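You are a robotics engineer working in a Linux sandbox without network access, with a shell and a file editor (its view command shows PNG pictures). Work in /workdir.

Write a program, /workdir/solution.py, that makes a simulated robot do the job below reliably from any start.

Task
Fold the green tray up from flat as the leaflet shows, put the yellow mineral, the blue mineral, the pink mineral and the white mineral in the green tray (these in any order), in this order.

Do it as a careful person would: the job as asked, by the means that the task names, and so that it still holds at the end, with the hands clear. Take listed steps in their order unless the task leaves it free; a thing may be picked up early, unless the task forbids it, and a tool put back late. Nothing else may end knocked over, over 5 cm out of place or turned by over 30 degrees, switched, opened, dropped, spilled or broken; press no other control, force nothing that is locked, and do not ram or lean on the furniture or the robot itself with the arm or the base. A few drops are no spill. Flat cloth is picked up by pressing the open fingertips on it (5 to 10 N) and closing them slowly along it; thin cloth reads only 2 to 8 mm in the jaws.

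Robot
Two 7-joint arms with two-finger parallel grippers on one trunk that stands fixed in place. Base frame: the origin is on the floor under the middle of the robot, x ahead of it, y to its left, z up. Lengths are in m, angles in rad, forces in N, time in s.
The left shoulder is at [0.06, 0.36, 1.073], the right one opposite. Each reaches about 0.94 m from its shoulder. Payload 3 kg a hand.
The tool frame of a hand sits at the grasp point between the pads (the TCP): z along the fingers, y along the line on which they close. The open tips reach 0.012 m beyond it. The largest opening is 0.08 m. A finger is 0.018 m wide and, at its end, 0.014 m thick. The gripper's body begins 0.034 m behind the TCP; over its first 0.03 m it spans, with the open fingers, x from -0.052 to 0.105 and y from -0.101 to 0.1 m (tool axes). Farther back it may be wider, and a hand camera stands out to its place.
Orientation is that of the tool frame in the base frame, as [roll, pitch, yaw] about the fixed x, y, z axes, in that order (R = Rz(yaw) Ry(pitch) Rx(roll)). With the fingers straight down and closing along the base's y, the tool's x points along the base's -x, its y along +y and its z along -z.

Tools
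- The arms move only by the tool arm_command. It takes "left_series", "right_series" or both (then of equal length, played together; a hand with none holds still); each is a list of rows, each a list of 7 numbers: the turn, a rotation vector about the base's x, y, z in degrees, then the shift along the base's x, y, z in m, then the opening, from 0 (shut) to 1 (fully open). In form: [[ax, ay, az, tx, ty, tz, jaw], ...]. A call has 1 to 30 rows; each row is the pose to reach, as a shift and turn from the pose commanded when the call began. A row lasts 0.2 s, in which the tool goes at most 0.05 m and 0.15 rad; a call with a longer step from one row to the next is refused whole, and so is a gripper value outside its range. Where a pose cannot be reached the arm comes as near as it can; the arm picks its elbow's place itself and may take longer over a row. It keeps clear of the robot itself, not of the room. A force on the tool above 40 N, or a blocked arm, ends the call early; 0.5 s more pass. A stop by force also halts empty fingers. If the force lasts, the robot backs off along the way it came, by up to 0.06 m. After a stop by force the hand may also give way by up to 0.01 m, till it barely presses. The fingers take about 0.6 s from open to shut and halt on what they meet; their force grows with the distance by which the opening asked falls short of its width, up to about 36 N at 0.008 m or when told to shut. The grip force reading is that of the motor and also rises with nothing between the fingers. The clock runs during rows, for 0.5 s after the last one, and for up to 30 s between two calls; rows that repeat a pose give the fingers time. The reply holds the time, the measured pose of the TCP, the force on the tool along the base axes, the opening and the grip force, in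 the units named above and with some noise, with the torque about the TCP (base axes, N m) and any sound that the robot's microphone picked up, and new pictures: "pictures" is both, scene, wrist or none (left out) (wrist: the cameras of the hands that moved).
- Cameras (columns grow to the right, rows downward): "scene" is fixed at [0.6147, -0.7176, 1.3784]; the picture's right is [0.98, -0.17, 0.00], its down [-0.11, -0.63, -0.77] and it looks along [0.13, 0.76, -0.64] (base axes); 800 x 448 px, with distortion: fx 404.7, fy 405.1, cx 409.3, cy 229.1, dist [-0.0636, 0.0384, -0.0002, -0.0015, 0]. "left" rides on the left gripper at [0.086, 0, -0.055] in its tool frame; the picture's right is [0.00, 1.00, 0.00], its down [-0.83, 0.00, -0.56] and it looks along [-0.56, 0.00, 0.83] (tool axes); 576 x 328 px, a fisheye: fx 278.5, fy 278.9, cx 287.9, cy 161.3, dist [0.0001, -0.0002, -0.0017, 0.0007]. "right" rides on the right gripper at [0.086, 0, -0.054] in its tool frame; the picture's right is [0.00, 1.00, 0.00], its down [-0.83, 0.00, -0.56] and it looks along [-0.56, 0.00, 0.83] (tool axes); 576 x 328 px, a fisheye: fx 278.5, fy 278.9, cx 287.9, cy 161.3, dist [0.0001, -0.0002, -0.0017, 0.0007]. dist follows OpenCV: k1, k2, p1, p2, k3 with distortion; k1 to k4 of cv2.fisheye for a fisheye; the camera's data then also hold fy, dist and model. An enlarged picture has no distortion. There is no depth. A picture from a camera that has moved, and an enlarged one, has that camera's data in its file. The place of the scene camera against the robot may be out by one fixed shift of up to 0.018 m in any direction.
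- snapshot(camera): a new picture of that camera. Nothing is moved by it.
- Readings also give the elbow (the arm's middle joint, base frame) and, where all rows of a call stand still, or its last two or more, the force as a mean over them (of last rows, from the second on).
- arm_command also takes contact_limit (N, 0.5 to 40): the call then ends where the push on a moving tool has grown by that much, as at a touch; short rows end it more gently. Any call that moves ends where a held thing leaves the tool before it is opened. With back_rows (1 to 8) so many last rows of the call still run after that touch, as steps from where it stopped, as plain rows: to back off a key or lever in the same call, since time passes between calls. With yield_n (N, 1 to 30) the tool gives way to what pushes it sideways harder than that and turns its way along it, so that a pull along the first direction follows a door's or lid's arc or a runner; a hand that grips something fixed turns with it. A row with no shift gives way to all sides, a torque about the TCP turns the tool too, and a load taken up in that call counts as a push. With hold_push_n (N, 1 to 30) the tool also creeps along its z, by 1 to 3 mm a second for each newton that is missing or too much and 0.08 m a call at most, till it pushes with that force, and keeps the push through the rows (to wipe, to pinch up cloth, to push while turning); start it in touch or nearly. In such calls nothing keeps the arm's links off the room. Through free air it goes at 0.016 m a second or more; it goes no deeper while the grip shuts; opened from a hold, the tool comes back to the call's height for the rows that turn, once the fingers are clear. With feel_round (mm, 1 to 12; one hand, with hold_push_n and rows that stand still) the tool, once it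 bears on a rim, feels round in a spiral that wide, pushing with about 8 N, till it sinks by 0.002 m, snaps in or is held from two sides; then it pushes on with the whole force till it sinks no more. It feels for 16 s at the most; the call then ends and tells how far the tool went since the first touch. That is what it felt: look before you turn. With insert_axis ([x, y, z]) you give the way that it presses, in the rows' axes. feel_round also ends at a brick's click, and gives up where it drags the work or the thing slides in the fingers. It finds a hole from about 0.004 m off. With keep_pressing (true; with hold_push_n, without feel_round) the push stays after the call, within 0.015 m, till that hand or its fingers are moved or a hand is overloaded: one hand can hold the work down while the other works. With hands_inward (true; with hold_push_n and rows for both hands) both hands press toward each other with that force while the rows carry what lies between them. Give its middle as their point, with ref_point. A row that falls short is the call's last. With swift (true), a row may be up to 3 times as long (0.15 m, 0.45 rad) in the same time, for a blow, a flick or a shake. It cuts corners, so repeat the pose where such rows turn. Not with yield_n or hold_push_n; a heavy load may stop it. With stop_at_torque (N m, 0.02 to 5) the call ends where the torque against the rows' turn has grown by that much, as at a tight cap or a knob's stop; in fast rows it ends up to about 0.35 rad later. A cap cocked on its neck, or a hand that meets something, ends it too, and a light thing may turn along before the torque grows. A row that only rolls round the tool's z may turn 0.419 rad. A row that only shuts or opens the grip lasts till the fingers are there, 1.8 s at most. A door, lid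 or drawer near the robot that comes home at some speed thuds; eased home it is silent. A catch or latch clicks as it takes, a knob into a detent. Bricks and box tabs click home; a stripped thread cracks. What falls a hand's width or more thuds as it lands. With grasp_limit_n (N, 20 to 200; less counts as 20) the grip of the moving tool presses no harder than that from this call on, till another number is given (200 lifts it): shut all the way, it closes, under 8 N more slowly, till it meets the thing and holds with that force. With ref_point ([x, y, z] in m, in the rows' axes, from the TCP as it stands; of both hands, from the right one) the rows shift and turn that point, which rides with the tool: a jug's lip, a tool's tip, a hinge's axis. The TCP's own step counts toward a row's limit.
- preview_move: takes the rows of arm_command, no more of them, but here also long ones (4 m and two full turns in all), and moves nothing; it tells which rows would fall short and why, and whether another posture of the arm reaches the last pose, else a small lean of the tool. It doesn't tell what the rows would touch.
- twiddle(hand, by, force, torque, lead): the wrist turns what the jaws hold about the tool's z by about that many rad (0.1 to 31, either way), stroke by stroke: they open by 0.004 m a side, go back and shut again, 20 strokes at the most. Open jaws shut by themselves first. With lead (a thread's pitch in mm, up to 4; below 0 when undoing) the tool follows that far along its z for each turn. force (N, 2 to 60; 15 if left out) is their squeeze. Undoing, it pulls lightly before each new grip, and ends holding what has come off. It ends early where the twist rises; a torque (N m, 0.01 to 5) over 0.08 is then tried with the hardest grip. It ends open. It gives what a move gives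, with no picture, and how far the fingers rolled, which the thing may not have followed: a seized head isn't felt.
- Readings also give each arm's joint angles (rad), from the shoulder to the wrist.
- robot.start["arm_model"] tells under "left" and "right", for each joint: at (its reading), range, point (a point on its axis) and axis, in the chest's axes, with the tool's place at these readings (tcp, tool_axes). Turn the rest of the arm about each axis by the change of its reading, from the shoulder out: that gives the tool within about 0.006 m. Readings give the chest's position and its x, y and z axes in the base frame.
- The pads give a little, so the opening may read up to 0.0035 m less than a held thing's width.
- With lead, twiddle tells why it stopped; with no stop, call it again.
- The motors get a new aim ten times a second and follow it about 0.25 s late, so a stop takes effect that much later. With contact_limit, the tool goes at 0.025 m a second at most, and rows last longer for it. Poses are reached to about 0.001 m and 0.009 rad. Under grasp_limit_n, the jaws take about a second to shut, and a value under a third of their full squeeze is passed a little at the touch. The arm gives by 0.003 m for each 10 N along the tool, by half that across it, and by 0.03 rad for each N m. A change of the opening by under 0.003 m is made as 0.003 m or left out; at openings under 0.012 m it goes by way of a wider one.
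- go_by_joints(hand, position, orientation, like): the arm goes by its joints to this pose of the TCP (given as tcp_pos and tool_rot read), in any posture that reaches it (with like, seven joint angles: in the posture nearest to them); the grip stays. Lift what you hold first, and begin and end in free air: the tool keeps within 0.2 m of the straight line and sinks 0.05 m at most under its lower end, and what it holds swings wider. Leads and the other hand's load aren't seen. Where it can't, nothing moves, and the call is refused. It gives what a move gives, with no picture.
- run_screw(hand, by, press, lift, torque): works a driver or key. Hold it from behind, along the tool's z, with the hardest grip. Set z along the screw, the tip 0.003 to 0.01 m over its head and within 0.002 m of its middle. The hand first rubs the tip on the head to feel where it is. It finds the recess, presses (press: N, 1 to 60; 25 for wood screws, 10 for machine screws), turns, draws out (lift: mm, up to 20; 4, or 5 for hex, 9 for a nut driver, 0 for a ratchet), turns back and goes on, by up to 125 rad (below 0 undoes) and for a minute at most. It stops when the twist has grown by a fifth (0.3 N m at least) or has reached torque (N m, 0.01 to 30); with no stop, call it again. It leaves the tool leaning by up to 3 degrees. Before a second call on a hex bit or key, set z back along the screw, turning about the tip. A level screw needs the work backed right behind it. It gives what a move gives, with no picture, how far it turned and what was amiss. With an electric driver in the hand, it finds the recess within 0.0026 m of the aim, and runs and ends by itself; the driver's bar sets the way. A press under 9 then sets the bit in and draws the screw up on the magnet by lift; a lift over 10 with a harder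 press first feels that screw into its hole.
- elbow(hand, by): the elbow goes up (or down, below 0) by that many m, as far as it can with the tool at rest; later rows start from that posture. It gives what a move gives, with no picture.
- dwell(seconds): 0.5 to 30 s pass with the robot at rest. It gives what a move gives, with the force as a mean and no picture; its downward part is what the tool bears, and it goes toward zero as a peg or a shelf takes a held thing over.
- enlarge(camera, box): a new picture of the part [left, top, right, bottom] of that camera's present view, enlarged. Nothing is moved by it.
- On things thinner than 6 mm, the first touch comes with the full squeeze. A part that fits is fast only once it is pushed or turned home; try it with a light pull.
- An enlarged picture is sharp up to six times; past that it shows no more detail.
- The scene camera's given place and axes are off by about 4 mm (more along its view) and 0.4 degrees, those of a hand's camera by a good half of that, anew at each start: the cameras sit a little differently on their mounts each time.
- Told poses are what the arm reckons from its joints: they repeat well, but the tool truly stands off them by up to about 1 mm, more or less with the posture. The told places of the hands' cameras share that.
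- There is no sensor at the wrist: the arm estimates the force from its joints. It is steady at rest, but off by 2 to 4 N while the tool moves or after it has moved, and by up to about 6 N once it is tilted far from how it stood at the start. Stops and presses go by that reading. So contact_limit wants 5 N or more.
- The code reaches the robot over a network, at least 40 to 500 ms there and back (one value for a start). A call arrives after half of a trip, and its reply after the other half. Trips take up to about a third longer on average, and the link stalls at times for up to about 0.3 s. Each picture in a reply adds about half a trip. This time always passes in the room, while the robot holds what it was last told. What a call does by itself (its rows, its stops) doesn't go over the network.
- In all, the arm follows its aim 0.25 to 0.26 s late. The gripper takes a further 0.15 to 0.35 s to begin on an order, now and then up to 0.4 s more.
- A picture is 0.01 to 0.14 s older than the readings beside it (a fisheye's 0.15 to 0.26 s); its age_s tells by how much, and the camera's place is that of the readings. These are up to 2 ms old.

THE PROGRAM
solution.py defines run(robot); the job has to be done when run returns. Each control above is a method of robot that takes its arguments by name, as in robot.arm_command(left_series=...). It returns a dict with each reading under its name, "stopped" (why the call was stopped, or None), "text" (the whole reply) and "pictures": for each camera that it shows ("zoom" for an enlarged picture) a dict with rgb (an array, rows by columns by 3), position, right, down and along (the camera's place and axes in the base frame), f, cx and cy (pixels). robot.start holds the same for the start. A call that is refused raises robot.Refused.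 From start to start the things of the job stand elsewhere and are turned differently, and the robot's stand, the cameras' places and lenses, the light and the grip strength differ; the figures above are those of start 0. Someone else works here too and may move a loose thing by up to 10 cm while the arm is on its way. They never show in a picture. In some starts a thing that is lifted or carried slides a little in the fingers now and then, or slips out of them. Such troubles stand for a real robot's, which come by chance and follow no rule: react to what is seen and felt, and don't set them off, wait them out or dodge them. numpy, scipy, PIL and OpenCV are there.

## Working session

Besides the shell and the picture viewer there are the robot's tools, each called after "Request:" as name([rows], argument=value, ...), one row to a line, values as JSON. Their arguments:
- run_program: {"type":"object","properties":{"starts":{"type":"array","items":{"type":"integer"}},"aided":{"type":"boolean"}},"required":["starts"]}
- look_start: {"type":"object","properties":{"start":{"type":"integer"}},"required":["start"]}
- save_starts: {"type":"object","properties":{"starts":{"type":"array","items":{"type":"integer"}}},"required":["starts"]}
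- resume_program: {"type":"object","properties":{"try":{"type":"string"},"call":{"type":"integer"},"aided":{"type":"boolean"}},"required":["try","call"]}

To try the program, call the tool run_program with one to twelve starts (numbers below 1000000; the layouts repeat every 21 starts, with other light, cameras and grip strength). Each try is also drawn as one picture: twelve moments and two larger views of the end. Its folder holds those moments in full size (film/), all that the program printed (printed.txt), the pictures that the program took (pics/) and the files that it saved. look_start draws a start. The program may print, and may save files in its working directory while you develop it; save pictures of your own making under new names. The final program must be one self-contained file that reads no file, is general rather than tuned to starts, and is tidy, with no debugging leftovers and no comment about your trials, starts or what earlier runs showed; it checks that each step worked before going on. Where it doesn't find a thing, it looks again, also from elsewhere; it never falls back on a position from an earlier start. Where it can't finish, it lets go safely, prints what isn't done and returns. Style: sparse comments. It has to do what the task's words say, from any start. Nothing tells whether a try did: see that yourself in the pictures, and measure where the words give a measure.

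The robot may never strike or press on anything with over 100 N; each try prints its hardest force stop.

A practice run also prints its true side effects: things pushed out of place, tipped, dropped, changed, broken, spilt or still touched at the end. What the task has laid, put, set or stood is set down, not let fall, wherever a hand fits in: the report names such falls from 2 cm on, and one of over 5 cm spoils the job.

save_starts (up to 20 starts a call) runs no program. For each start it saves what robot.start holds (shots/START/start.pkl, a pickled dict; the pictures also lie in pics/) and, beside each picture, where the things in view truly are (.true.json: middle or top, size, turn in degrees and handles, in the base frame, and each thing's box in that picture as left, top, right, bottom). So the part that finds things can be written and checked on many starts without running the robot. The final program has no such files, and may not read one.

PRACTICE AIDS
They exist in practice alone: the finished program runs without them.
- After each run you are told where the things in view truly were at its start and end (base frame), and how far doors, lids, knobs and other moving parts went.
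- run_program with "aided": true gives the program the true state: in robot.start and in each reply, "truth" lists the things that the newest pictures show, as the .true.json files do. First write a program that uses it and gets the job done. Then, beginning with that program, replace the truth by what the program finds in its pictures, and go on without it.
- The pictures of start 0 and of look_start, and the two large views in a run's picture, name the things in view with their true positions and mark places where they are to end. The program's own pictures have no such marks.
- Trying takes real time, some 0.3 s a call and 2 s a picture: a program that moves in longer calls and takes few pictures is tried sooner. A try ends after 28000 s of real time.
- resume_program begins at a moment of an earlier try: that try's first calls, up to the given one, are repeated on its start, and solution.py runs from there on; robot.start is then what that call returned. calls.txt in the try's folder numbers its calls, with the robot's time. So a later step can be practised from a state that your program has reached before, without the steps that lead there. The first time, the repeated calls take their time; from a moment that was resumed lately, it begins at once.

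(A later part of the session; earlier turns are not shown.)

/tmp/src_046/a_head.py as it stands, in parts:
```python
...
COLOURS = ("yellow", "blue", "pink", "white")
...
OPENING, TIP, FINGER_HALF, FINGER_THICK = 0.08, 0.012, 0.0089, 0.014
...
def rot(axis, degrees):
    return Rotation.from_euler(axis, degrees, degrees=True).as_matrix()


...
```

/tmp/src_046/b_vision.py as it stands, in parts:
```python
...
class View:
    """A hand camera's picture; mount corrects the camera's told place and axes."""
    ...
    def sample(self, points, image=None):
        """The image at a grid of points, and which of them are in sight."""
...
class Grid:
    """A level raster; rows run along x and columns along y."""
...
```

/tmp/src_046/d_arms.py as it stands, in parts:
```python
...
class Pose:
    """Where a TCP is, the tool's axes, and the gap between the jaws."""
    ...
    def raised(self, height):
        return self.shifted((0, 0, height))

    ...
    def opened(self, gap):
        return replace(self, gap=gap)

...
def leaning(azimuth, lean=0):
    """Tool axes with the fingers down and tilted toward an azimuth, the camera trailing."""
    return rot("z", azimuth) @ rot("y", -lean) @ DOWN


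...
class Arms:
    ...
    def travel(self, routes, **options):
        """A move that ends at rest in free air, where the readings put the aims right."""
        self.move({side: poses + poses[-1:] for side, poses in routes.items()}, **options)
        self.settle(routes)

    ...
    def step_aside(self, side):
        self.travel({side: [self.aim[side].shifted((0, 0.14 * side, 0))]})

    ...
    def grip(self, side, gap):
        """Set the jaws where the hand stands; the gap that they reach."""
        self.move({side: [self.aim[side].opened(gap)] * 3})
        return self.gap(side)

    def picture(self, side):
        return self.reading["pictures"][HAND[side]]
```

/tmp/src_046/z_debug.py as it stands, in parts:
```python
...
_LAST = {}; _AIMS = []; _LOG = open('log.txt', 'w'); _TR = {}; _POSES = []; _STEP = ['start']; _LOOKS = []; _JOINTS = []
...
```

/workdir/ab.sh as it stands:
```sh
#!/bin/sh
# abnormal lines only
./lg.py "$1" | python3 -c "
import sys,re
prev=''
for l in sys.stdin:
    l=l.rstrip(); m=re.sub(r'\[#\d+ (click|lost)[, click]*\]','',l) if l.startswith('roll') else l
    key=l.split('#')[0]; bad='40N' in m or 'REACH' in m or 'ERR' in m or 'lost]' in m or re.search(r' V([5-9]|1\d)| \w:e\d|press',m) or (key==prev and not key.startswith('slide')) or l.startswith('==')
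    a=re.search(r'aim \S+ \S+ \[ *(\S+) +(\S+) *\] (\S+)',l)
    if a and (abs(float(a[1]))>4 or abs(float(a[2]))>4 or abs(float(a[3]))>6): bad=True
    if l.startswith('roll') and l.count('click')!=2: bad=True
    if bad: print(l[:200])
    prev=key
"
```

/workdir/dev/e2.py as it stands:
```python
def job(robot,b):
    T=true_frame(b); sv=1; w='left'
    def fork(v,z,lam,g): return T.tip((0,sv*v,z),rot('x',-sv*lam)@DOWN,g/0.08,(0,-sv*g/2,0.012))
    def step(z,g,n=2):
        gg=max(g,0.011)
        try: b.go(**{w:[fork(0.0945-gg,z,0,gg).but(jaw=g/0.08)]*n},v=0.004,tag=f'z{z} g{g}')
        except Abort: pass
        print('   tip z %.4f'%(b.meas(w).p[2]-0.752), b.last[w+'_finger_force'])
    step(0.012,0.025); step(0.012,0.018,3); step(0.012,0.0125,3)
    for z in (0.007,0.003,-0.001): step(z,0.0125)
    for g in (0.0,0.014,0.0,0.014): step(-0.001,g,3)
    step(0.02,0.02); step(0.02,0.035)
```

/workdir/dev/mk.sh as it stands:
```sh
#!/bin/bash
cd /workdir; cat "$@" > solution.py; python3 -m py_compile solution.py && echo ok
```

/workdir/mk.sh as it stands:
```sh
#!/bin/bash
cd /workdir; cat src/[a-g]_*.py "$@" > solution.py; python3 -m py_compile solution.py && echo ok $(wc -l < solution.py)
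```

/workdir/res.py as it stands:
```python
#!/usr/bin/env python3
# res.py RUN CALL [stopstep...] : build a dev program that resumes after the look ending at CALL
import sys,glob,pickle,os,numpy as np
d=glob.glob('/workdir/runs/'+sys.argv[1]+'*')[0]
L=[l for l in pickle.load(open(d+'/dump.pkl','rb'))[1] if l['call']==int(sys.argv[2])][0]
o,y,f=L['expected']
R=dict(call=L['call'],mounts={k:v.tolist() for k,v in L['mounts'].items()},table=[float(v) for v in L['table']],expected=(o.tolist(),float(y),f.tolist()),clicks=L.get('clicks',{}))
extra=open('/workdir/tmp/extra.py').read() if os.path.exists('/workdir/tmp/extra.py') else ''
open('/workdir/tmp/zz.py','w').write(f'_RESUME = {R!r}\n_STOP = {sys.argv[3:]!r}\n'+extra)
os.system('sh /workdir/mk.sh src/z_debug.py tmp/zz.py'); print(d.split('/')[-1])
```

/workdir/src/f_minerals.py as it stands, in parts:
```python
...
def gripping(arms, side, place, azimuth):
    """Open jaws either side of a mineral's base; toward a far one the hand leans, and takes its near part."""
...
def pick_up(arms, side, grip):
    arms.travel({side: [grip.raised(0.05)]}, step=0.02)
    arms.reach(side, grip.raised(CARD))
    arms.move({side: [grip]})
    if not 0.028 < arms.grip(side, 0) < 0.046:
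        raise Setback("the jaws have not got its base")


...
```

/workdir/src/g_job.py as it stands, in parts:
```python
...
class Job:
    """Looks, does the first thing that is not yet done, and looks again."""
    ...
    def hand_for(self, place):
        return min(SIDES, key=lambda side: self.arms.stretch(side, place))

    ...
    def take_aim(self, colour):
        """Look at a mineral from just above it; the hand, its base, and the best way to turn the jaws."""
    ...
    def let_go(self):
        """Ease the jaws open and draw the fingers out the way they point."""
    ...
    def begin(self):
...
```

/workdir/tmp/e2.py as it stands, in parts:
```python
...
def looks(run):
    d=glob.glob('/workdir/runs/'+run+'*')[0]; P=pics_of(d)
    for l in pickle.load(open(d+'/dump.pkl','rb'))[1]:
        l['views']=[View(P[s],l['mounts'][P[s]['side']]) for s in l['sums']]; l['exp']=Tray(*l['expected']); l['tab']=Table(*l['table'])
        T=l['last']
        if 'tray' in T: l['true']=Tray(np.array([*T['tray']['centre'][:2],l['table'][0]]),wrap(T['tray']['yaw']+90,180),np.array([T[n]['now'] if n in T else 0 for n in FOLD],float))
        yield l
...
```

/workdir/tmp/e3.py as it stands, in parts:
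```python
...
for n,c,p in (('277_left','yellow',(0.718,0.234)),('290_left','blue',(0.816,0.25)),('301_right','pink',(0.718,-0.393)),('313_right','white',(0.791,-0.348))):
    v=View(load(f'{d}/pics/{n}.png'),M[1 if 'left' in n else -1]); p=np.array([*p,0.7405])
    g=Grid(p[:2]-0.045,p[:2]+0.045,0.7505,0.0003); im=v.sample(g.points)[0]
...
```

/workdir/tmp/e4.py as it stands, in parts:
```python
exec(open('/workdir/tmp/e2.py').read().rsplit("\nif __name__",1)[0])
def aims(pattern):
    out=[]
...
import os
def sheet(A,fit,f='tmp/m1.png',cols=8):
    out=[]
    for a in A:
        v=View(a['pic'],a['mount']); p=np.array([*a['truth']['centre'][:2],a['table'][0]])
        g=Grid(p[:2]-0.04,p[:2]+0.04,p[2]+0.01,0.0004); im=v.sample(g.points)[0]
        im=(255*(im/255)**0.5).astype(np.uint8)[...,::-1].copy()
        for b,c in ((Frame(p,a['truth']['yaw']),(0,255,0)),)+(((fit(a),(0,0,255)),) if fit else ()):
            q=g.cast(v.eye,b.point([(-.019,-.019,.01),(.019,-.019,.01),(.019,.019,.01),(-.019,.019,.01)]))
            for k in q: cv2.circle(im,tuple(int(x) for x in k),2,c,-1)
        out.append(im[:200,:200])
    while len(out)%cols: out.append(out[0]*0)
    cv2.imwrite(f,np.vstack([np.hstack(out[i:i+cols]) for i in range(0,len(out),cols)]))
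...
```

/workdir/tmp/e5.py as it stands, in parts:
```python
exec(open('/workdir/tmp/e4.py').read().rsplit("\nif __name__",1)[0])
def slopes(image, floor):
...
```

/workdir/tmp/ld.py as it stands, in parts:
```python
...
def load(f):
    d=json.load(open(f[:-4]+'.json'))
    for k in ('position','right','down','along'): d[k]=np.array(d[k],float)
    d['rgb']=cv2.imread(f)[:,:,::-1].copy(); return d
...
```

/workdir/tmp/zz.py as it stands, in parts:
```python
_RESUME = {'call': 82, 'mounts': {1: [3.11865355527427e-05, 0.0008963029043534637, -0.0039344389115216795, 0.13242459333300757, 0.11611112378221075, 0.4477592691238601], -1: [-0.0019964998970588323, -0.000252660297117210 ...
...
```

Request:
run_program(starts=[17,18,9,4], aided=true)

```text
start 17: the program ran to its end; ended at 851 s after 333 calls; force stops 0; side effects: none; picture: runs/055_start17/film.png
truly, at the start (base frame, m): green tray middle [0.719, -0.079, 0.741], turned -58.0 degrees; yellow mineral middle [0.692, 0.242, 0.758], turned -74.0 degrees; green tray inside top [0.723, -0.077, 0.743], turned -58.0 degrees; blue mineral middle [0.806, 0.27, 0.759], turned -120.0 degrees; pink mineral middle [0.567, -0.253, 0.759], turned -59.0 degrees; white mineral middle [0.712, -0.3, 0.759], turned -90.0 degrees; green tray right front ear middle [0.709, -0.223, 0.741], turned to 0.0 degrees (shut 90.0, open 0.0); green tray front wall middle [0.646, -0.124, 0.741], turned to 0.0 degrees (shut 90.0, open 0.0); green tray left inner wall middle [0.63, 0.067, 0.741], turned to 0.0 degrees (shut 90.0, open 0.0); green tray right outer wall middle [0.781, -0.179, 0.741], turned to 0.0 degrees (shut 90.0, open 0.0); green tray right wall top middle [0.795, -0.202, 0.741], turned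 to 0.0 degrees (shut 90.0, open 0.0); green tray left wall top middle [0.644, 0.045, 0.741], turned to 0.0 degrees (shut 90.0, open 0.0); green tray right inner wall middle [0.809, -0.225, 0.741], turned to 0.0 degrees (shut 90.0, open 0.0); green tray left back ear middle [0.73, 0.065, 0.741], turned to 0.0 degrees (shut 90.0, open 0.0); green tray left outer wall middle [0.658, 0.021, 0.741], turned to 0.0 degrees (shut 90.0, open 0.0); green tray left front ear middle [0.586, -0.023, 0.741], turned to 0.0 degrees (shut 90.0, open 0.0)
truly, at the end (base frame, m): green tray middle [0.617, -0.044, 0.741], turned -90.0 degrees; yellow mineral middle [0.643, -0.044, 0.761], turned -88.0 degrees; green tray inside top [0.621, -0.044, 0.743], turned -90.0 degrees; blue mineral middle [0.592, -0.043, 0.762], turned -91.0 degrees; pink mineral middle [0.622, -0.1, 0.757], turned -165.0 degrees; white mineral middle [0.788, -0.331, 0.759], turned 0.0 degrees; green tray right wall top middle [0.617, -0.135, 0.79], turned to 88.7 degrees (shut 90.0, open 0.0); green tray left wall top middle [0.617, 0.046, 0.79], turned to 88.5 degrees (shut 90.0, open 0.0); green tray right outer wall middle [0.617, -0.138, 0.766], turned to 89.4 degrees (shut 90.0, open 0.0); green tray right inner wall middle [0.617, -0.131, 0.766], turned to 90.5 degrees (shut 90.0, open 0.0); green tray left outer wall middle [0.617, 0.049, 0.766], turned to 89.4 degrees (shut 90.0, open 0.0); green tray left inner wall middle [0.617, 0.042, 0.766], turned to 90.6 degrees (shut 90.0, open 0.0); green tray front wall middle [0.555, -0.045, 0.766], turned to 89.4 degrees (shut 90.0, open 0.0); green tray back wall middle [0.679, -0.044, 0.766], turned to 89.4 degrees (shut 90.0, open 0.0)
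truly, parts that move: green tray right front ear turns from 90 (shut) to 0 (open) degrees: 0 at the start, -21.6 to 153.6 on the way, 89.5 at the end; green tray front wall turns from 90 (shut) to 0 (open) degrees: 0 at the start, -0.3 to 143.7 on the way, 89.4 at the end; green tray left inner wall turns from 90 (shut) to 0 (open) degrees: 0 at the start, 0 to 109.9 on the way, 90.6 at the end; green tray right outer wall turns from 90 (shut) to 0 (open) degrees: 0 at the start, 0 to 90.6 on the way, 89.4 at the end; green tray right wall top turns from 90 (shut) to 0 (open) degrees: 0 at the start, 0 to 98.7 on the way, 88.7 at the end; green tray left wall top turns from 90 (shut) to 0 (open) degrees: 0 at the start, 0 to 99 on the way, 88.5 at the end; green tray right inner wall turns from 90 (shut) to 0 (open) degrees: 0 at the start, 0 to 105.4 on the way, 90.5 at the end; green tray left back ear turns from 90 (shut) to 0 (open) degrees: 0 at the start, -19 to 151.7 on the way, 89.5 at the end
Trying to move the pink mineral aside: what the hand held got away.
Trying to move the pink mineral aside: it is not where it was seen.
Trying to put the pink mineral in the tray: what the hand held got away.
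Trying to put the pink mineral in the tray: it is not where it was seen.
Not done: cannot find the pink mineral.

start 18: the program ran to its end; ended at 781 s after 285 calls; force stops 0; side effects: none; picture: runs/055_start18/film.png
truly, at the start (base frame, m): green tray middle [0.685, -0.006, 0.741], turned -109.0 degrees; yellow mineral middle [0.679, 0.253, 0.758], turned -69.0 degrees; green tray inside top [0.688, -0.007, 0.743], turned -109.0 degrees; blue mineral middle [0.782, 0.246, 0.759], turned -106.0 degrees; pink mineral middle [0.573, -0.232, 0.759], turned -123.0 degrees; white mineral middle [0.845, -0.282, 0.759], turned -92.0 degrees; green tray left front ear middle [0.643, 0.132, 0.741], turned to 0.0 degrees (shut 90.0, open 0.0); green tray right inner wall middle [0.629, -0.169, 0.741], turned to 0.0 degrees (shut 90.0, open 0.0); green tray right wall top middle [0.638, -0.143, 0.741], turned to 0.0 degrees (shut 90.0, open 0.0); green tray front wall middle [0.604, 0.022, 0.741], turned to 0.0 degrees (shut 90.0, open 0.0); green tray left inner wall middle [0.74, 0.156, 0.741], turned to 0.0 degrees (shut 90.0, open 0.0); green tray right outer wall middle [0.647, -0.117, 0.741], turned to 0.0 degrees (shut 90.0, open 0.0); green tray left wall top middle [0.732, 0.131, 0.741], turned to 0.0 degrees (shut 90.0, open 0.0); green tray left outer wall middle [0.723, 0.105, 0.741], turned to 0.0 degrees (shut 90.0, open 0.0); green tray right back ear middle [0.726, -0.144, 0.741], turned to 0.0 degrees (shut 90.0, open 0.0); green tray right front ear middle [0.567, -0.089, 0.741], turned to 0.0 degrees (shut 90.0, open 0.0)
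truly, at the end (base frame, m): green tray middle [0.62, -0.044, 0.741], turned -91.0 degrees; yellow mineral middle [0.646, -0.044, 0.761], turned -91.0 degrees; green tray inside top [0.624, -0.044, 0.743], turned -91.0 degrees; blue mineral middle [0.594, -0.045, 0.762], turned -90.0 degrees; pink mineral middle [0.62, -0.094, 0.762], turned -1.0 degrees; white mineral middle [0.621, 0.009, 0.762], turned 0.0 degrees; green tray right wall top middle [0.619, -0.134, 0.79], turned to 88.7 degrees (shut 90.0, open 0.0); green tray left wall top middle [0.621, 0.046, 0.79], turned to 88.1 degrees (shut 90.0, open 0.0); green tray right outer wall middle [0.619, -0.138, 0.766], turned to 89.4 degrees (shut 90.0, open 0.0); green tray right inner wall middle [0.619, -0.13, 0.766], turned to 90.4 degrees (shut 90.0, open 0.0); green tray left outer wall middle [0.621, 0.05, 0.766], turned to 89.4 degrees (shut 90.0, open 0.0); green tray left inner wall middle [0.621, 0.042, 0.766], turned to 91.1 degrees (shut 90.0, open 0.0); green tray front wall middle [0.558, -0.043, 0.766], turned to 89.4 degrees (shut 90.0, open 0.0); green tray back wall middle [0.682, -0.045, 0.766], turned to 89.4 degrees (shut 90.0, open 0.0)
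truly, parts that move: green tray left front ear turns from 90 (shut) to 0 (open) degrees: 0 at the start, -19.1 to 153.9 on the way, 89.5 at the end; green tray right inner wall turns from 90 (shut) to 0 (open) degrees: 0 at the start, 0 to 106.6 on the way, 90.4 at the end; green tray right wall top turns from 90 (shut) to 0 (open) degrees: 0 at the start, 0 to 99.4 on the way, 88.7 at the end; green tray front wall turns from 90 (shut) to 0 (open) degrees: 0 at the start, -0.3 to 142.8 on the way, 89.4 at the end; green tray left inner wall turns from 90 (shut) to 0 (open) degrees: 0 at the start, 0 to 109.2 on the way, 91.1 at the end; green tray right outer wall turns from 90 (shut) to 0 (open) degrees: 0 at the start, 0 to 90.6 on the way, 89.4 at the end; green tray left wall top turns from 90 (shut) to 0 (open) degrees: 0 at the start, 0 to 99.3 on the way, 88.1 at the end; green tray left outer wall turns from 90 (shut) to 0 (open) degrees: 0 at the start, 0 to 91 on the way, 89.4 at the end
The tray is folded and holds all four minerals.

start 9: the program ran to its end; ended at 963 s after 360 calls; force stops 0; side effects: none; picture: runs/055_start9/film.png
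truly, at the start (base frame, m): green tray middle [0.693, -0.068, 0.741], turned -70.0 degrees; yellow mineral middle [0.677, 0.29, 0.758], turned -101.0 degrees; green tray inside top [0.697, -0.067, 0.743], turned -70.0 degrees; blue mineral middle [0.815, 0.245, 0.759], turned -101.0 degrees; pink mineral middle [0.656, -0.312, 0.759], turned -120.0 degrees; white mineral middle [0.856, -0.332, 0.759], turned -101.0 degrees; green tray right front ear middle [0.653, -0.207, 0.741], turned to 0.0 degrees (shut 90.0, open 0.0); green tray front wall middle [0.613, -0.097, 0.741], turned to 0.0 degrees (shut 90.0, open 0.0); green tray right outer wall middle [0.733, -0.179, 0.741], turned to 0.0 degrees (shut 90.0, open 0.0); green tray right wall top middle [0.742, -0.205, 0.741], turned to 0.0 degrees (shut 90.0, open 0.0); green tray right inner wall middle [0.751, -0.23, 0.741], turned to 0.0 degrees (shut 90.0, open 0.0); green tray left front ear middle [0.575, 0.013, 0.741], turned to 0.0 degrees (shut 90.0, open 0.0); green tray left inner wall middle [0.636, 0.093, 0.741], turned to 0.0 degrees (shut 90.0, open 0.0); green tray left wall top middle [0.645, 0.068, 0.741], turned to 0.0 degrees (shut 90.0, open 0.0); green tray left outer wall middle [0.654, 0.042, 0.741], turned to 0.0 degrees (shut 90.0, open 0.0); green tray right back ear middle [0.812, -0.15, 0.741], turned to 0.0 degrees (shut 90.0, open 0.0)
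truly, at the end (base frame, m): green tray middle [0.612, -0.04, 0.741], turned -91.0 degrees; yellow mineral middle [0.639, -0.04, 0.761], turned -94.0 degrees; green tray inside top [0.616, -0.04, 0.743], turned -91.0 degrees; blue mineral middle [0.585, -0.038, 0.762], turned -91.0 degrees; pink mineral middle [0.61, -0.089, 0.762], turned -2.0 degrees; white mineral middle [0.614, 0.011, 0.762], turned -2.0 degrees; green tray right wall top middle [0.61, -0.13, 0.79], turned to 87.4 degrees (shut 90.0, open 0.0); green tray left wall top middle [0.615, 0.05, 0.79], turned to 87.9 degrees (shut 90.0, open 0.0); green tray right outer wall middle [0.61, -0.133, 0.766], turned to 89.4 degrees (shut 90.0, open 0.0); green tray right inner wall middle [0.61, -0.126, 0.766], turned to 91.7 degrees (shut 90.0, open 0.0); green tray left outer wall middle [0.615, 0.054, 0.766], turned to 89.4 degrees (shut 90.0, open 0.0); green tray left inner wall middle [0.614, 0.046, 0.766], turned to 91.2 degrees (shut 90.0, open 0.0); green tray front wall middle [0.55, -0.038, 0.766], turned to 89.4 degrees (shut 90.0, open 0.0); green tray back wall middle [0.674, -0.042, 0.766], turned to 89.4 degrees (shut 90.0, open 0.0)
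truly, parts that move: green tray right front ear turns from 90 (shut) to 0 (open) degrees: 0 at the start, -17.9 to 159 on the way, 89.5 at the end; green tray front wall turns from 90 (shut) to 0 (open) degrees: 0 at the start, -0.2 to 142.3 on the way, 89.4 at the end; green tray right outer wall turns from 90 (shut) to 0 (open) degrees: 0 at the start, 0 to 90.7 on the way, 89.4 at the end; green tray right wall top turns from 90 (shut) to 0 (open) degrees: 0 at the start, 0 to 99.2 on the way, 87.4 at the end; green tray right inner wall turns from 90 (shut) to 0 (open) degrees: 0 at the start, 0 to 110.3 on the way, 91.7 at the end; green tray left front ear turns from 90 (shut) to 0 (open) degrees: 0 at the start, -17.9 to 152.8 on the way, 89.5 at the end; green tray left inner wall turns from 90 (shut) to 0 (open) degrees: 0 at the start, 0 to 110.7 on the way, 91.2 at the end; green tray left wall top turns from 90 (shut) to 0 (open) degrees: 0 at the start, 0 to 99.5 on the way, 87.9 at the end
Trying to move the white mineral aside: something is in the way.
Trying to put the blue mineral in the tray: the jaws have not got its base.
The tray is folded and holds all four minerals.

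start 4: the program ran to its end; ended at 880 s after 341 calls; force stops 1, the hardest at 40 N; side effects: none; picture: runs/055_start4/film.png
truly, at the start (base frame, m): green tray middle [0.671, -0.047, 0.741], turned -64.0 degrees; yellow mineral middle [0.561, 0.251, 0.758], turned -87.0 degrees; green tray inside top [0.674, -0.046, 0.743], turned -64.0 degrees; blue mineral middle [0.685, 0.202, 0.759], turned -92.0 degrees; pink mineral middle [0.601, -0.291, 0.759], turned -88.0 degrees; white mineral middle [0.681, -0.305, 0.759], turned -62.0 degrees; green tray right front ear middle [0.646, -0.189, 0.741], turned to 0.0 degrees (shut 90.0, open 0.0); green tray left inner wall middle [0.595, 0.107, 0.741], turned to 0.0 degrees (shut 90.0, open 0.0); green tray right inner wall middle [0.746, -0.202, 0.741], turned to 0.0 degrees (shut 90.0, open 0.0); green tray right wall top middle [0.734, -0.177, 0.741], turned to 0.0 degrees (shut 90.0, open 0.0); green tray left wall top middle [0.607, 0.083, 0.741], turned to 0.0 degrees (shut 90.0, open 0.0); green tray right outer wall middle [0.722, -0.153, 0.741], turned to 0.0 degrees (shut 90.0, open 0.0); green tray left outer wall middle [0.619, 0.058, 0.741], turned to 0.0 degrees (shut 90.0, open 0.0); green tray left back ear middle [0.695, 0.095, 0.741], turned to 0.0 degrees (shut 90.0, open 0.0); green tray left front ear middle [0.543, 0.02, 0.741], turned to 0.0 degrees (shut 90.0, open 0.0); green tray front wall middle [0.594, -0.085, 0.741], turned to 0.0 degrees (shut 90.0, open 0.0)
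truly, at the end (base frame, m): green tray middle [0.622, -0.045, 0.741], turned -90.0 degrees; yellow mineral middle [0.648, -0.046, 0.761], turned -91.0 degrees; green tray inside top [0.626, -0.045, 0.743], turned -90.0 degrees; blue mineral middle [0.595, -0.046, 0.762], turned -89.0 degrees; pink mineral middle [0.621, -0.097, 0.762], turned 1.0 degrees; white mineral middle [0.623, 0.004, 0.762], turned 90.0 degrees; green tray right wall top middle [0.622, -0.136, 0.79], turned to 88.9 degrees (shut 90.0, open 0.0); green tray left wall top middle [0.622, 0.045, 0.79], turned to 88.2 degrees (shut 90.0, open 0.0); green tray right outer wall middle [0.622, -0.139, 0.766], turned to 89.4 degrees (shut 90.0, open 0.0); green tray right inner wall middle [0.622, -0.132, 0.766], turned to 90.3 degrees (shut 90.0, open 0.0); green tray left outer wall middle [0.622, 0.048, 0.766], turned to 89.4 degrees (shut 90.0, open 0.0); green tray left inner wall middle [0.622, 0.041, 0.766], turned to 91.0 degrees (shut 90.0, open 0.0); green tray front wall middle [0.56, -0.046, 0.766], turned to 89.4 degrees (shut 90.0, open 0.0); green tray back wall middle [0.684, -0.045, 0.766], turned to 89.4 degrees (shut 90.0, open 0.0)
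truly, parts that move: green tray right front ear turns from 90 (shut) to 0 (open) degrees: 0 at the start, -19 to 156.8 on the way, 89.5 at the end; green tray left inner wall turns from 90 (shut) to 0 (open) degrees: 0 at the start, 0 to 110.7 on the way, 91 at the end; green tray right inner wall turns from 90 (shut) to 0 (open) degrees: 0 at the start, 0 to 105.9 on the way, 90.3 at the end; green tray right wall top turns from 90 (shut) to 0 (open) degrees: 0 at the start, 0 to 99.4 on the way, 88.9 at the end; green tray left wall top turns from 90 (shut) to 0 (open) degrees: 0 at the start, 0 to 99.2 on the way, 88.2 at the end; green tray right outer wall turns from 90 (shut) to 0 (open) degrees: 0 at the start, 0 to 90.6 on the way, 89.4 at the end; green tray left outer wall turns from 90 (shut) to 0 (open) degrees: 0 at the start, 0 to 91.3 on the way, 89.4 at the end; green tray left back ear turns from 90 (shut) to 0 (open) degrees: 0 at the start, -19.8 to 153.1 on the way, 89.5 at the end
Trying to raise the front wall: a hand met something.
Trying to put the blue mineral in the tray: what the hand held got away.
The tray is folded and holds all four minerals.
```

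```bash
cd /workdir && ./ab.sh 055; cat > tmp/sl.py <<'E'
import glob,re,sys
for d in sorted(glob.glob('runs/'+sys.argv[1]+'*')):
    L=open(d+'/log.txt').read().split('\n'); o=[]
    for i,l in enumerate(L):
        if l.startswith('AIM'):
            R=[]
            for m in L[i+4:i+9]:
                q=re.search(r'([LR]\d+) z=(\S+) F=\S+ g=(\S+)',m)
                if not q: break
                st=re.search(r'stopped in row (\d+)',m)
                R.append((q[1],float(q[2]),float(q[3]),('!'+st[1]+('L' if 'left the' in m else '')) if st else ''))
            if len(R)>1 and R[0][2]>20:
                if len(R)<4 or max(abs(r[2]-R[0][2]) for r in R[:4])>0.6 or R[3][1]>R[0][1]+(4.5 if R[1][1]>50 else 1.5): print(d[5:],l[:10],' '.join('%s z%.1f g%.1f%s'%r for r in R[:4]))
E
python3 tmp/sl.py 055
```

```text
== 055_start17
move pink aside #15 aim 30 30.0 [2.2 0.5] -1.0 [#23 lost] > 0.720,-0.079,32 p:e3,t111
move pink aside #27 > 0.720,-0.080,32 p:e3,t111
move pink aside #33 aim 3 2.0 [-0.2 -2.4] 10.0 > 0.720,-0.079,32 p:e2,t111
move white aside #45 aim 0 -90.0 [ 1.4 -0.7] 0.0 > 0.720,-0.079,32 p:e2,t111
slide #58 > 0.654,-0.053,-4 V4 p:e2,t111
slide #66 > 0.611,-0.030,-32 p:e4,t111
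slide #73 > 0.592,-0.019,-44 p:e4,t111
slide #80 > 0.584,-0.015,-48 p:e4,t111 w:e16,t0
crease back wall #87 > 0.587,-0.016,-48 p:e2,t111 B=23/24
raise front wall #98 > 0.588,-0.016,-48 p:e2,t111 F=85/85 LF=-10/-9 RF=-9
raise back wall #112 > 0.587,-0.017,-48 p:e4,t111 B=84/85 RB=-7/-7
set tray square on table #125 > 0.614,-0.041,0 V4 p:e2,t111
fold left ears in #136 > 0.615,-0.041,0 V4 p:e2,t111 LF=88/88 LB=90/90
fold right ears in #154 > 0.615,-0.041,0 V4 p:e4,t111 RF=91/91 RB=91/89
crease left end #171 > 0.616,-0.042,0 V4 p:e2,t111 Lo=32/35 Lt=11/7
roll left end in #186 [#210 click, click] > 0.616,-0.043,0 V4 p:e2,t111 Lo=87/89 Lt=89/88 Li=91/91
crease right end #219 > 0.617,-0.046,0 V4 p:e2,t111 Ro=32/36 Rt=8/1
roll right end in #233 [#254 click, click] > 0.617,-0.044,-0 V4 p:e4,t111 Ro=89/89 Rt=90/89 Ri=90/90
put yellow in tray #266 aim 15 14.0 [ 0.5 -1.2] -1.0 > 0.617,-0.043,-0 V4 p:e4,t111
put blue in tray #279 aim -27 -24.0 [-0.8  0.1] 3.0 > 0.617,-0.045,0 V4 p:e4,t111
put pink in tray #292 aim 0 0.0 [ 0.2 -4.2] 10.0 [#300 lost] > 0.618,-0.045,-0 V8 p:e6,t125
put pink in tray #307 > 0.617,-0.044,-0 V8 p:e6,t125 w:e16,t0 LF=110/90
put pink in tray #316 aim -33 56.0 [2.4 3.2] -18.0
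== 055_start18
put white in tray #272 aim -3 -2.0 [-4.7 -0.4] -1.0 > 0.621,-0.045,-1 V4 B=106
== 055_start4
raise front wall #96 [#103 40N] > 0.582,-0.013,-50
raise front wall #109 > 0.585,-0.015,-50 F=83/85 LF=-7/-7
put blue in tray #289 aim 0 0.0 [0.6 0.9] 1.0 [#296 lost] > 0.623,-0.046,-0 V4
put blue in tray #302 aim -6 -6.0 [0.6 0.5] -1.0 > 0.622,-0.046,-0 V4
== 055_start9
move white aside #32 aim -12 -12.0 [-0.5  2. ] 0.0 > 0.693,-0.066,20
put blue in tray #296 aim -9 -8.0 [-43.5 -19. ] 2.0 > 0.611,-0.039,-2 V4
055_start17 AIM pink - R3 z3.0 g37.4 R6 z67.0 g37.4 R9 z67.1 g0.0!5L
055_start17 AIM pink - R3 z2.0 g41.6 R6 z69.8 g41.6 R15 z70.4 g0.0!10L
055_start18 AIM blue 1 L3 z1.9 g38.1 L6 z70.3 g38.1 L15 z70.4 g38.1 L14 z6.7 g37.6!14
055_start4 AIM blue 1 L3 z2.3 g37.4 L6 z49.1 g0.0!5L
055_start9 AIM white  R3 z3.2 g37.7 R2 z20.8 g37.7 R4 z21.2 g36.3 R4 z21.0 g36.3!3
```

```bash
cd /workdir && ./lg.py 055_start17 296 333 | sed -E 's/\|[-0-9 ]*@[^ ]* t[0-9]*//; s/t=[0-9]* //; s/stopped in row ([0-9]*)[^:]*: (.{12}).*/!\1 \2/' | cut -c1-150; ls runs/055_start17/pics | grep png | awk -F_ '($1>30 && $1<60) || $1>360' | tr '\n' ' '
```

```text
== 055_start17
 #296 R10 z=4.9 F=-1,1,1 g=65.9  
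 #297 R1 z=2.0 F=-1,2,1 g=65.9  
 #298 R3 z=2.0 F=-1,2,1 g=41.6  
 #299 R6 z=69.8 F=0,2,-1 g=41.6  
 #300 R15 z=70.4 F=-0,2,0 g=0.0  !10 the held thi
 #301 dwell  
 #302 R3 z=70.5 F=-0,2,0 g=15.0  
 #303 R5 z=130.6 F=-1,2,0 g=15.0  
 #304 L13 z=218.1 F=1,1,0 g=77.5 R13 z=218.3 F=-0,2,1 g=80.0  
 #305 L14 z=302.7 F=-0,-1,-0 g=77.5 R14 z=303.0 F=-1,1,-0 g=80.0  
 #306 L6 z=303.8 F=2,3,-1 g=77.5 R6 z=303.4 F=0,0,1 g=80.0  
 #307 L5 z=302.8 F=1,2,-1 g=77.5 R5 z=303.3 F=-0,1,1 g=80.0  
LOOK views=8 cpu=3.8 0.6175,-0.0446,-0.2 est 89 89 89 90 92 92 87 91 96 90 87 90
 err 0.5,-0.6,-0.2 true - - 90 90 90 90 89 88 91 89 89 90 y(0.643,-0.044|0 t0) b(0.593,-0.042|2 t0) p(0.631,-0.206|6 t125) w(0.793,-0.324|9 t0)
STEP put the pink mineral in the tray after call 307 {1: 2, -1: 2}
 #308 L5 z=303.0 F=1,-0,-1 g=77.5  
 #309 R8 z=87.0 F=-1,1,-0 g=80.0  
 #310 dwell  
 #311 R3 z=87.1 F=-1,1,0 g=80.0  
 #312 R5 z=146.2 F=-1,0,1 g=80.0  
 #313 L13 z=218.5 F=0,1,-2 g=77.5 R13 z=218.1 F=-1,2,0 g=80.0  
 #314 L14 z=302.6 F=0,-0,-1 g=77.5 R14 z=303.2 F=-1,0,0 g=80.0  
 #315 L6 z=303.2 F=0,2,-0 g=77.5 R6 z=302.8 F=-0,1,0 g=80.0  
 #316 L5 z=303.1 F=-0,0,-0 g=77.5 R5 z=303.7 F=-1,1,1 g=80.0  
LOOK views=8 cpu=3.4 0.6174,-0.0439,-0.0 est 89 89 110 90 92 92 87 89 95 89 87 90
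 err 0.4,0.1,-0.0 true - - 90 90 90 90 89 88 91 89 89 90 y(0.643,-0.044|0 t0) b(0.593,-0.042|2 t0) p(0.631,-0.206|6 t125) w(0.801,-0.340|16 t0)
STEP put the pink mineral in the tray after call 316 {1: 2, -1: 2}
 #317 L5 z=303.5 F=1,2,-0 g=77.5  
 #318 R8 z=86.7 F=1,1,-0 g=80.0  
AIM pink -1 [ 0.6354 -0.1968 0.7402] -33 56.0 [2.4 3.2] -18.0
 #319 R6 z=52.4 F=0,1,0 g=65.7  
 #320 R10 z=5.2 F=-0,1,1 g=65.7  
 #321 R1 z=4.0 F=-1,1,6 g=65.7  
 #322 R3 z=4.0 F=-1,0,5 g=40.9  
 #323 R6 z=70.1 F=-0,2,-1 g=40.9  
 #324 R6 z=70.2 F=-1,2,0 g=40.9  
 #325 R14 z=6.9 F=-2,0,5 g=40.9  
 #326 R3 z=6.9 F=-1,2,0 g=52.8  
 #327 R5 z=74.3 F=-1,2,-1 g=52.8  
 #328 L13 z=218.2 F=-1,2,-0 g=77.5 R13 z=218.3 F=-0,2,1 g=77.9  
 #329 L14 z=303.4 F=1,1,-0 g=77.5 R14 z=302.7 F=1,1,-0 g=77.9  
 #330 L6 z=302.5 F=1,0,-0 g=77.5 R6 z=303.2 F=0,0,1 g=77.9  
 #331 L5 z=303.4 F=-1,0,-1 g=77.5 R5 z=303.7 F=-1,1,-0 g=77.9  
 #332 L9 z=303.2 F=-1,1,-1 g=77.5 R9 z=303.5 F=-0,2,0 g=77.9  
 #333 dwell  

036_left.png 036_right.png 038_right.png 043_left.png 043_right.png 046_right.png 059_left.png 059_right.png 363_left.png 363_right.png 364_left.png 364_right.png 365_left.png 365_right.png 366_left.png 366_right.png 368_right.png 379_left.png 379_right.png 380_left.png 380_right.png 381_left.png 381_right.png 382_left.png 382_right.png 383_left.png 383_right.png 
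```

```bash
cd /workdir && ls runs/055_start17/pics | grep png | awk -F_ '($1>330 && $1<363)' | tr '\n' ' '; cat > tmp/e8.py <<'E'
exec(open('/workdir/tmp/e4.py').read().rsplit("\nif __name__",1)[0])
d='runs/055_start17'; M=next(looks('055_start17'))['mounts']
def crop(n,p):
    v=View(load(f'{d}/pics/{n}.png'),M[1 if 'left' in n else -1]); p=np.array([*p,0.76])
    g=Grid(p[:2]-0.05,p[:2]+0.05,0.76,0.0005); im=v.sample(g.points)[0]
    im=(255*(im/255)**0.6).astype(np.uint8)[...,::-1].copy()[:200,:200]; cv2.putText(im,n,(2,12),0,0.45,(0,255,255)); return im
A=[a for a in aims('055_start17') if a['colour']=='pink']
for a in A: print(a['pic']['file'][-13:],a['truth'])
p1=A[1]['truth']['centre'][:2]; p2=A[2]['truth']['centre'][:2]; p3=(0.633,-0.2); p4=(0.622,-0.1)
r=[crop(n,p1) for n in ('036_right','038_right','046_right')]+[crop(A[2]['pic']['file'].split('/')[-1][:-4],p2)]+[crop(n,p3) for n in ('363_right','364_right','365_right','368_right')]
s=[crop(n,p4) for n in ('379_left','379_right','380_left','380_right','381_right','382_right','383_right')]+[crop('363_left',p3)]
cv2.imwrite('tmp/m1.png',np.vstack([np.hstack(r),np.hstack(s)]))
E
python3 tmp/e8.py
```

```text
340_left.png 340_right.png 341_left.png 341_right.png 343_right.png 353_left.png 353_right.png 354_left.png 354_right.png 355_left.png 355_right.png 357_left.png 357_right.png 359_right.png 023_right.png {'name': 'pink mineral', 'centre': [0.567, -0.253, 0.759], 'size': [0.038, 0.039, 0.038], 'yaw': -59.0, 'tilt': 0, 'foot_top_z': [0.74, 0.778]}
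046_right.png {'name': 'pink mineral', 'centre': [0.6, -0.255, 0.756], 'size': [0.038, 0.039, 0.038], 'yaw': 83.0, 'tilt': 111, 'foot_top_z': [0.73, 0.782]}
343_right.png {'name': 'pink mineral', 'centre': [0.719, -0.382, 0.756], 'size': [0.038, 0.039, 0.038], 'yaw': 80.0, 'tilt': 111, 'foot_top_z': [0.73, 0.782]}
368_right.png {'name': 'pink mineral', 'centre': [0.633, -0.2, 0.754], 'size': [0.038, 0.039, 0.038], 'yaw': 165.0, 'tilt': 125, 'foot_top_z': [0.724, 0.784]}
```

View /workdir/tmp/m1.png

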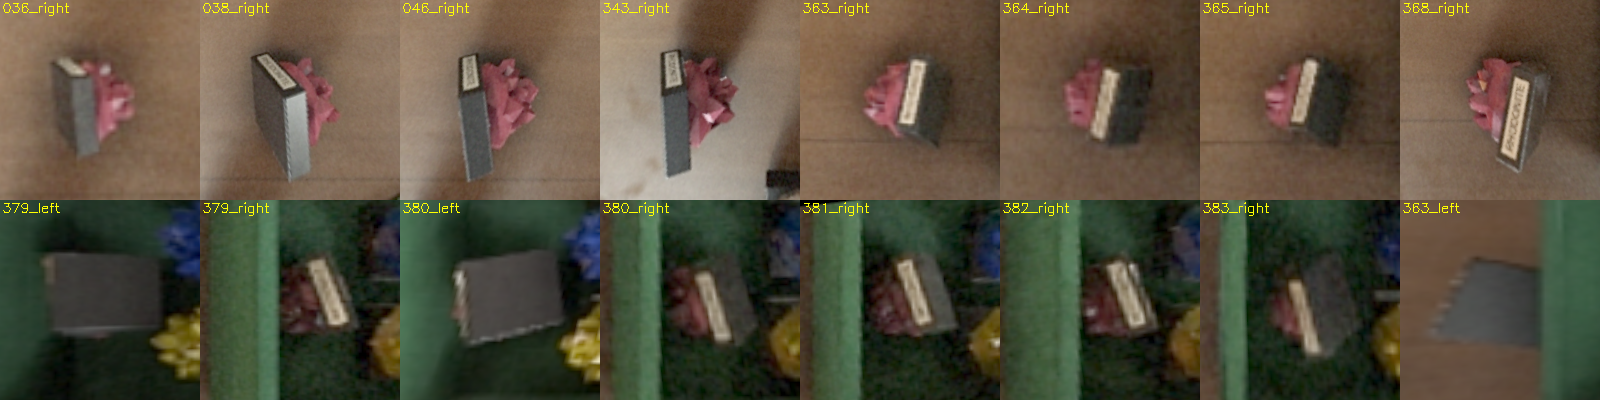

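```bash
cd /workdir && cat > tmp/extra.py <<'E'
def _work(s):
    s.begin(); arms = s.arms; rng = np.random.default_rng(_RESUME['call'])
    def look():
        try: s.look(s.tray)
        except GiveUp as e: print(e)
    def true(c): return np.array([*_LAST[c + ' mineral']['centre'][:2], s.table.top])
    def closeups(c):
        for az in (0, 25, -25):
            p = true(c); side = s.hand_for(p); arms.step_aside(-side) if az == 0 else None
            above = gripping(arms, side, p + [*rng.normal(0, 0.005, 2), 0], az).opened(OPENING).raised(0.085)
            arms.travel({side: [above.raised(0.04), above]}, pictures='wrist')
            _AIMS.append(dict(colour=c, side=side, sum=int(arms.picture(side)['rgb'].sum()), mount=s.mounts[side], truth=_LAST[c + ' mineral'], base=None, table=tuple(s.table.__dict__.values())))
    spots = {'yellow': (0.62, 0.17), 'blue': (0.68, 0.27), 'pink': (0.62, -0.25), 'white': (0.70, -0.35)}
    for c in COLOURS:
        try:
            side, base, az = s.take_aim(c)
            g = gripping(arms, side, base.origin, az); pick_up(arms, side, g)
            g = g.opened(0); turn = rng.uniform(-70, 70)
            up = Pose(np.array([*spots[c], s.table.top + 0.13]), leaning(turn, 0), 0)
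            down = Pose(up.place - (0, 0, 0.035), leaning(turn, 55) if rng.random() < 0.6 else leaning(turn, 0) @ rot('x', 45 * side), 0)
            arms.travel({side: [g.raised(0.1), up, Pose(up.place, down.axes, 0), down]})
            arms.grip(side, OPENING); arms.travel({side: [arms.aim[side].raised(0.08), up.opened(OPENING).raised(0.08)]})
        except Setback as e: print(c, e); s.let_go()
        look(); print(c, _LAST[c + ' mineral'])
        closeups(c); look()
Job.work = _work
E
./lg.py 054 | grep -E "==|put yellow" | cut -c1-40; ./res.py 054_start8 $(./lg.py 054_start8 | grep "put yellow" | head -1 | sed -E 's/[^#]*#([0-9]+).*/\1/')
```

```text
== 054_start15
put yellow in tray #232 aim 0 0.0 [1.  0
== 054_start16
put yellow in tray #245 aim 0 0.0 [0.8 0
== 054_start17
put yellow in tray #266 aim 15 14.0 [1.5
== 054_start18
put yellow in tray #261 aim 0 0.0 [ 1.  
put yellow in tray #272 aim 0 0.0 [ 2.  
== 054_start19
put yellow in tray #241 aim 3 2.0 [0.5 0
== 054_start8
put yellow in tray #238 aim 3 2.0 [ 0.9 
ok 1358
054_start8
```

Request:
resume_program(try="054_start8", call=238, aided=true)

```text
start 8: the program ran to its end; ended at 835 s after 71 calls; force stops 0; side effects: sp sulphur was dropped, not set down; sp azurite was dropped, not set down; sp rhodonite was dropped, not set down; sp halite was dropped, not set down; yellow mineral was let fall 8 cm into its place; blue mineral was let fall 8 cm into its place; picture: runs/056_start8/film.png
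truly, at the start (base frame, m): green tray middle [0.739, -0.075, 0.741], turned -93.0 degrees; yellow mineral middle [0.639, 0.184, 0.758], turned -66.0 degrees; green tray inside top [0.743, -0.075, 0.743], turned -93.0 degrees; blue mineral middle [0.716, 0.218, 0.759], turned -123.0 degrees; pink mineral middle [0.686, -0.375, 0.759], turned -64.0 degrees; white mineral middle [0.811, -0.361, 0.759], turned -50.0 degrees; green tray left front ear middle [0.661, 0.046, 0.741], turned to 0.0 degrees (shut 90.0, open 0.0); green tray right front ear middle [0.649, -0.187, 0.741], turned to 0.0 degrees (shut 90.0, open 0.0); green tray front wall middle [0.654, -0.071, 0.741], turned to 0.0 degrees (shut 90.0, open 0.0); green tray left inner wall middle [0.748, 0.096, 0.741], turned to 0.0 degrees (shut 90.0, open 0.0); green tray left wall top middle [0.747, 0.069, 0.741], turned to 0.0 degrees (shut 90.0, open 0.0); green tray left outer wall middle [0.745, 0.042, 0.741], turned to 0.0 degrees (shut 90.0, open 0.0); green tray right inner wall middle [0.73, -0.247, 0.741], turned to 0.0 degrees (shut 90.0, open 0.0); green tray right wall top middle [0.731, -0.22, 0.741], turned to 0.0 degrees (shut 90.0, open 0.0); green tray right outer wall middle [0.733, -0.193, 0.741], turned to 0.0 degrees (shut 90.0, open 0.0); green tray left back ear middle [0.83, 0.037, 0.741], turned to 0.0 degrees (shut 90.0, open 0.0)
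truly, at the end (base frame, m): green tray middle [0.621, -0.042, 0.741], turned -89.0 degrees; yellow mineral middle [0.661, 0.197, 0.758], turned 29.0 degrees; green tray inside top [0.625, -0.042, 0.743], turned -89.0 degrees; blue mineral middle [0.663, 0.241, 0.757], turned 71.0 degrees; pink mineral middle [0.64, -0.208, 0.76], turned 40.0 degrees; white mineral middle [0.68, -0.416, 0.759], turned 90.0 degrees; green tray right wall top middle [0.624, -0.132, 0.79], turned to 89.9 degrees (shut 90.0, open 0.0); green tray left wall top middle [0.619, 0.048, 0.79], turned to 88.1 degrees (shut 90.0, open 0.0); green tray right outer wall middle [0.624, -0.135, 0.766], turned to 89.4 degrees (shut 90.0, open 0.0); green tray right inner wall middle [0.624, -0.128, 0.766], turned to 89.2 degrees (shut 90.0, open 0.0); green tray left outer wall middle [0.619, 0.052, 0.766], turned to 89.4 degrees (shut 90.0, open 0.0); green tray left inner wall middle [0.619, 0.044, 0.766], turned to 91.0 degrees (shut 90.0, open 0.0); green tray front wall middle [0.56, -0.044, 0.766], turned to 89.4 degrees (shut 90.0, open 0.0); green tray back wall middle [0.683, -0.04, 0.766], turned to 89.4 degrees (shut 90.0, open 0.0)
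truly, parts that move: green tray left front ear turns from 90 (shut) to 0 (open) degrees: 0 at the start, -19.5 to 152.6 on the way, 89.5 at the end; green tray right front ear turns from 90 (shut) to 0 (open) degrees: 0 at the start, -19.5 to 150.5 on the way, 89.5 at the end; green tray front wall turns from 90 (shut) to 0 (open) degrees: 0 at the start, -0.3 to 142.9 on the way, 89.4 at the end; green tray left inner wall turns from 90 (shut) to 0 (open) degrees: 0 at the start, 0 to 108.8 on the way, 91 at the end; green tray left wall top turns from 90 (shut) to 0 (open) degrees: 0 at the start, 0 to 99.2 on the way, 88.1 at the end; green tray left outer wall turns from 90 (shut) to 0 (open) degrees: 0 at the start, 0 to 91.6 on the way, 89.4 at the end; green tray right inner wall turns from 90 (shut) to 0 (open) degrees: 0 at the start, 0 to 106.3 on the way, 89.2 at the end; green tray right wall top turns from 90 (shut) to 0 (open) degrees: 0 at the start, 0 to 99.1 on the way, 89.9 at the end
yellow {'name': 'yellow mineral', 'centre': [0.661, 0.198, 0.758], 'size': [0.039, 0.039, 0.036], 'yaw': 29.0, 'tilt': 0, 'foot_top_z': [0.74, 0.776]}
blue {'name': 'blue mineral', 'centre': [0.663, 0.241, 0.757], 'size': [0.039, 0.039, 0.038], 'yaw': 71.0, 'tilt': 126, 'foot_top_z': [0.724, 0.789]}
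pink {'name': 'pink mineral', 'centre': [0.64, -0.208, 0.76], 'size': [0.038, 0.039, 0.038], 'yaw': 40.0, 'tilt': 88, 'foot_top_z': [0.74, 0.78]}
white {'name': 'white mineral', 'centre': [0.68, -0.416, 0.759], 'size': [0.039, 0.038, 0.037], 'yaw': 90.0, 'tilt': 97, 'foot_top_z': [0.736, 0.781]}
The tray is folded and holds all four minerals.
```

```bash
cd /workdir && ./res.py 054_start15 232
```

```text
ok 1358
054_start15
```

Request:
resume_program(try="054_start15", call=232, aided=true)

```text
start 15: the program ran to its end; ended at 818 s after 70 calls; force stops 0; side effects: sp sulphur was dropped, not set down; sp azurite was dropped, not set down; sp rhodonite was dropped, not set down; sp halite was dropped, not set down; yellow mineral was let fall 8 cm into its place; blue mineral was let fall 8 cm into its place; picture: runs/057_start15/film.png
truly, at the start (base frame, m): green tray middle [0.693, -0.07, 0.741], turned -113.0 degrees; yellow mineral middle [0.69, 0.278, 0.758], turned -82.0 degrees; green tray inside top [0.697, -0.072, 0.743], turned -113.0 degrees; blue mineral middle [0.765, 0.276, 0.759], turned -92.0 degrees; pink mineral middle [0.556, -0.346, 0.759], turned -96.0 degrees; white mineral middle [0.829, -0.234, 0.759], turned -59.0 degrees; green tray right front ear middle [0.57, -0.145, 0.741], turned to 0.0 degrees (shut 90.0, open 0.0); green tray right inner wall middle [0.626, -0.229, 0.741], turned to 0.0 degrees (shut 90.0, open 0.0); green tray right wall top middle [0.637, -0.204, 0.741], turned to 0.0 degrees (shut 90.0, open 0.0); green tray right outer wall middle [0.647, -0.179, 0.741], turned to 0.0 degrees (shut 90.0, open 0.0); green tray front wall middle [0.614, -0.037, 0.741], turned to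 0.0 degrees (shut 90.0, open 0.0); green tray right back ear middle [0.725, -0.211, 0.741], turned to 0.0 degrees (shut 90.0, open 0.0); green tray left front ear middle [0.66, 0.07, 0.741], turned to 0.0 degrees (shut 90.0, open 0.0); green tray left inner wall middle [0.759, 0.088, 0.741], turned to 0.0 degrees (shut 90.0, open 0.0); green tray left wall top middle [0.749, 0.063, 0.741], turned to 0.0 degrees (shut 90.0, open 0.0); green tray back wall middle [0.772, -0.103, 0.741], turned to -0.0 degrees (shut 90.0, open 0.0)
truly, at the end (base frame, m): green tray middle [0.619, -0.046, 0.741], turned -91.0 degrees; yellow mineral middle [0.688, 0.215, 0.759], turned -121.0 degrees; green tray inside top [0.623, -0.046, 0.743], turned -91.0 degrees; blue mineral middle [0.665, 0.273, 0.759], turned -93.0 degrees; pink mineral middle [0.627, -0.25, 0.759], turned 164.0 degrees; white mineral middle [0.744, -0.409, 0.758], turned 126.0 degrees; green tray right wall top middle [0.618, -0.136, 0.79], turned to 89.0 degrees (shut 90.0, open 0.0); green tray left wall top middle [0.62, 0.045, 0.79], turned to 88.2 degrees (shut 90.0, open 0.0); green tray right outer wall middle [0.618, -0.139, 0.766], turned to 89.4 degrees (shut 90.0, open 0.0); green tray right inner wall middle [0.618, -0.132, 0.766], turned to 90.1 degrees (shut 90.0, open 0.0); green tray left outer wall middle [0.62, 0.048, 0.766], turned to 89.4 degrees (shut 90.0, open 0.0); green tray left inner wall middle [0.62, 0.041, 0.766], turned to 90.9 degrees (shut 90.0, open 0.0); green tray front wall middle [0.557, -0.045, 0.766], turned to 89.4 degrees (shut 90.0, open 0.0); green tray back wall middle [0.681, -0.046, 0.766], turned to 89.4 degrees (shut 90.0, open 0.0)
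truly, parts that move: green tray right front ear turns from 90 (shut) to 0 (open) degrees: 0 at the start, -19.3 to 152.2 on the way, 89.5 at the end; green tray right inner wall turns from 90 (shut) to 0 (open) degrees: 0 at the start, 0 to 107.2 on the way, 90.1 at the end; green tray right wall top turns from 90 (shut) to 0 (open) degrees: 0 at the start, 0 to 99.2 on the way, 89 at the end; green tray right outer wall turns from 90 (shut) to 0 (open) degrees: 0 at the start, 0 to 90.6 on the way, 89.4 at the end; green tray front wall turns from 90 (shut) to 0 (open) degrees: 0 at the start, -0.3 to 142.9 on the way, 89.4 at the end; green tray right back ear turns from 90 (shut) to 0 (open) degrees: 0 at the start, -18.5 to 151.7 on the way, 89.5 at the end; green tray left front ear turns from 90 (shut) to 0 (open) degrees: 0 at the start, -19.3 to 161.5 on the way, 89.5 at the end; green tray left inner wall turns from 90 (shut) to 0 (open) degrees: 0 at the start, 0 to 109.6 on the way, 90.9 at the end
yellow {'name': 'yellow mineral', 'centre': [0.688, 0.215, 0.759], 'size': [0.039, 0.039, 0.036], 'yaw': -121.0, 'tilt': 89, 'foot_top_z': [0.74, 0.779]}
blue {'name': 'blue mineral', 'centre': [0.665, 0.273, 0.759], 'size': [0.039, 0.039, 0.038], 'yaw': -93.0, 'tilt': 88, 'foot_top_z': [0.739, 0.78]}
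pink {'name': 'pink mineral', 'centre': [0.627, -0.25, 0.759], 'size': [0.038, 0.039, 0.038], 'yaw': 164.0, 'tilt': 0, 'foot_top_z': [0.74, 0.778]}
white {'name': 'white mineral', 'centre': [0.744, -0.409, 0.758], 'size': [0.039, 0.038, 0.037], 'yaw': 126.0, 'tilt': 99, 'foot_top_z': [0.736, 0.78]}
The tray is folded and holds all four minerals.
```

```bash
cd /workdir && ./res.py 054_start16 245
```

```text
ok 1358
054_start16
```

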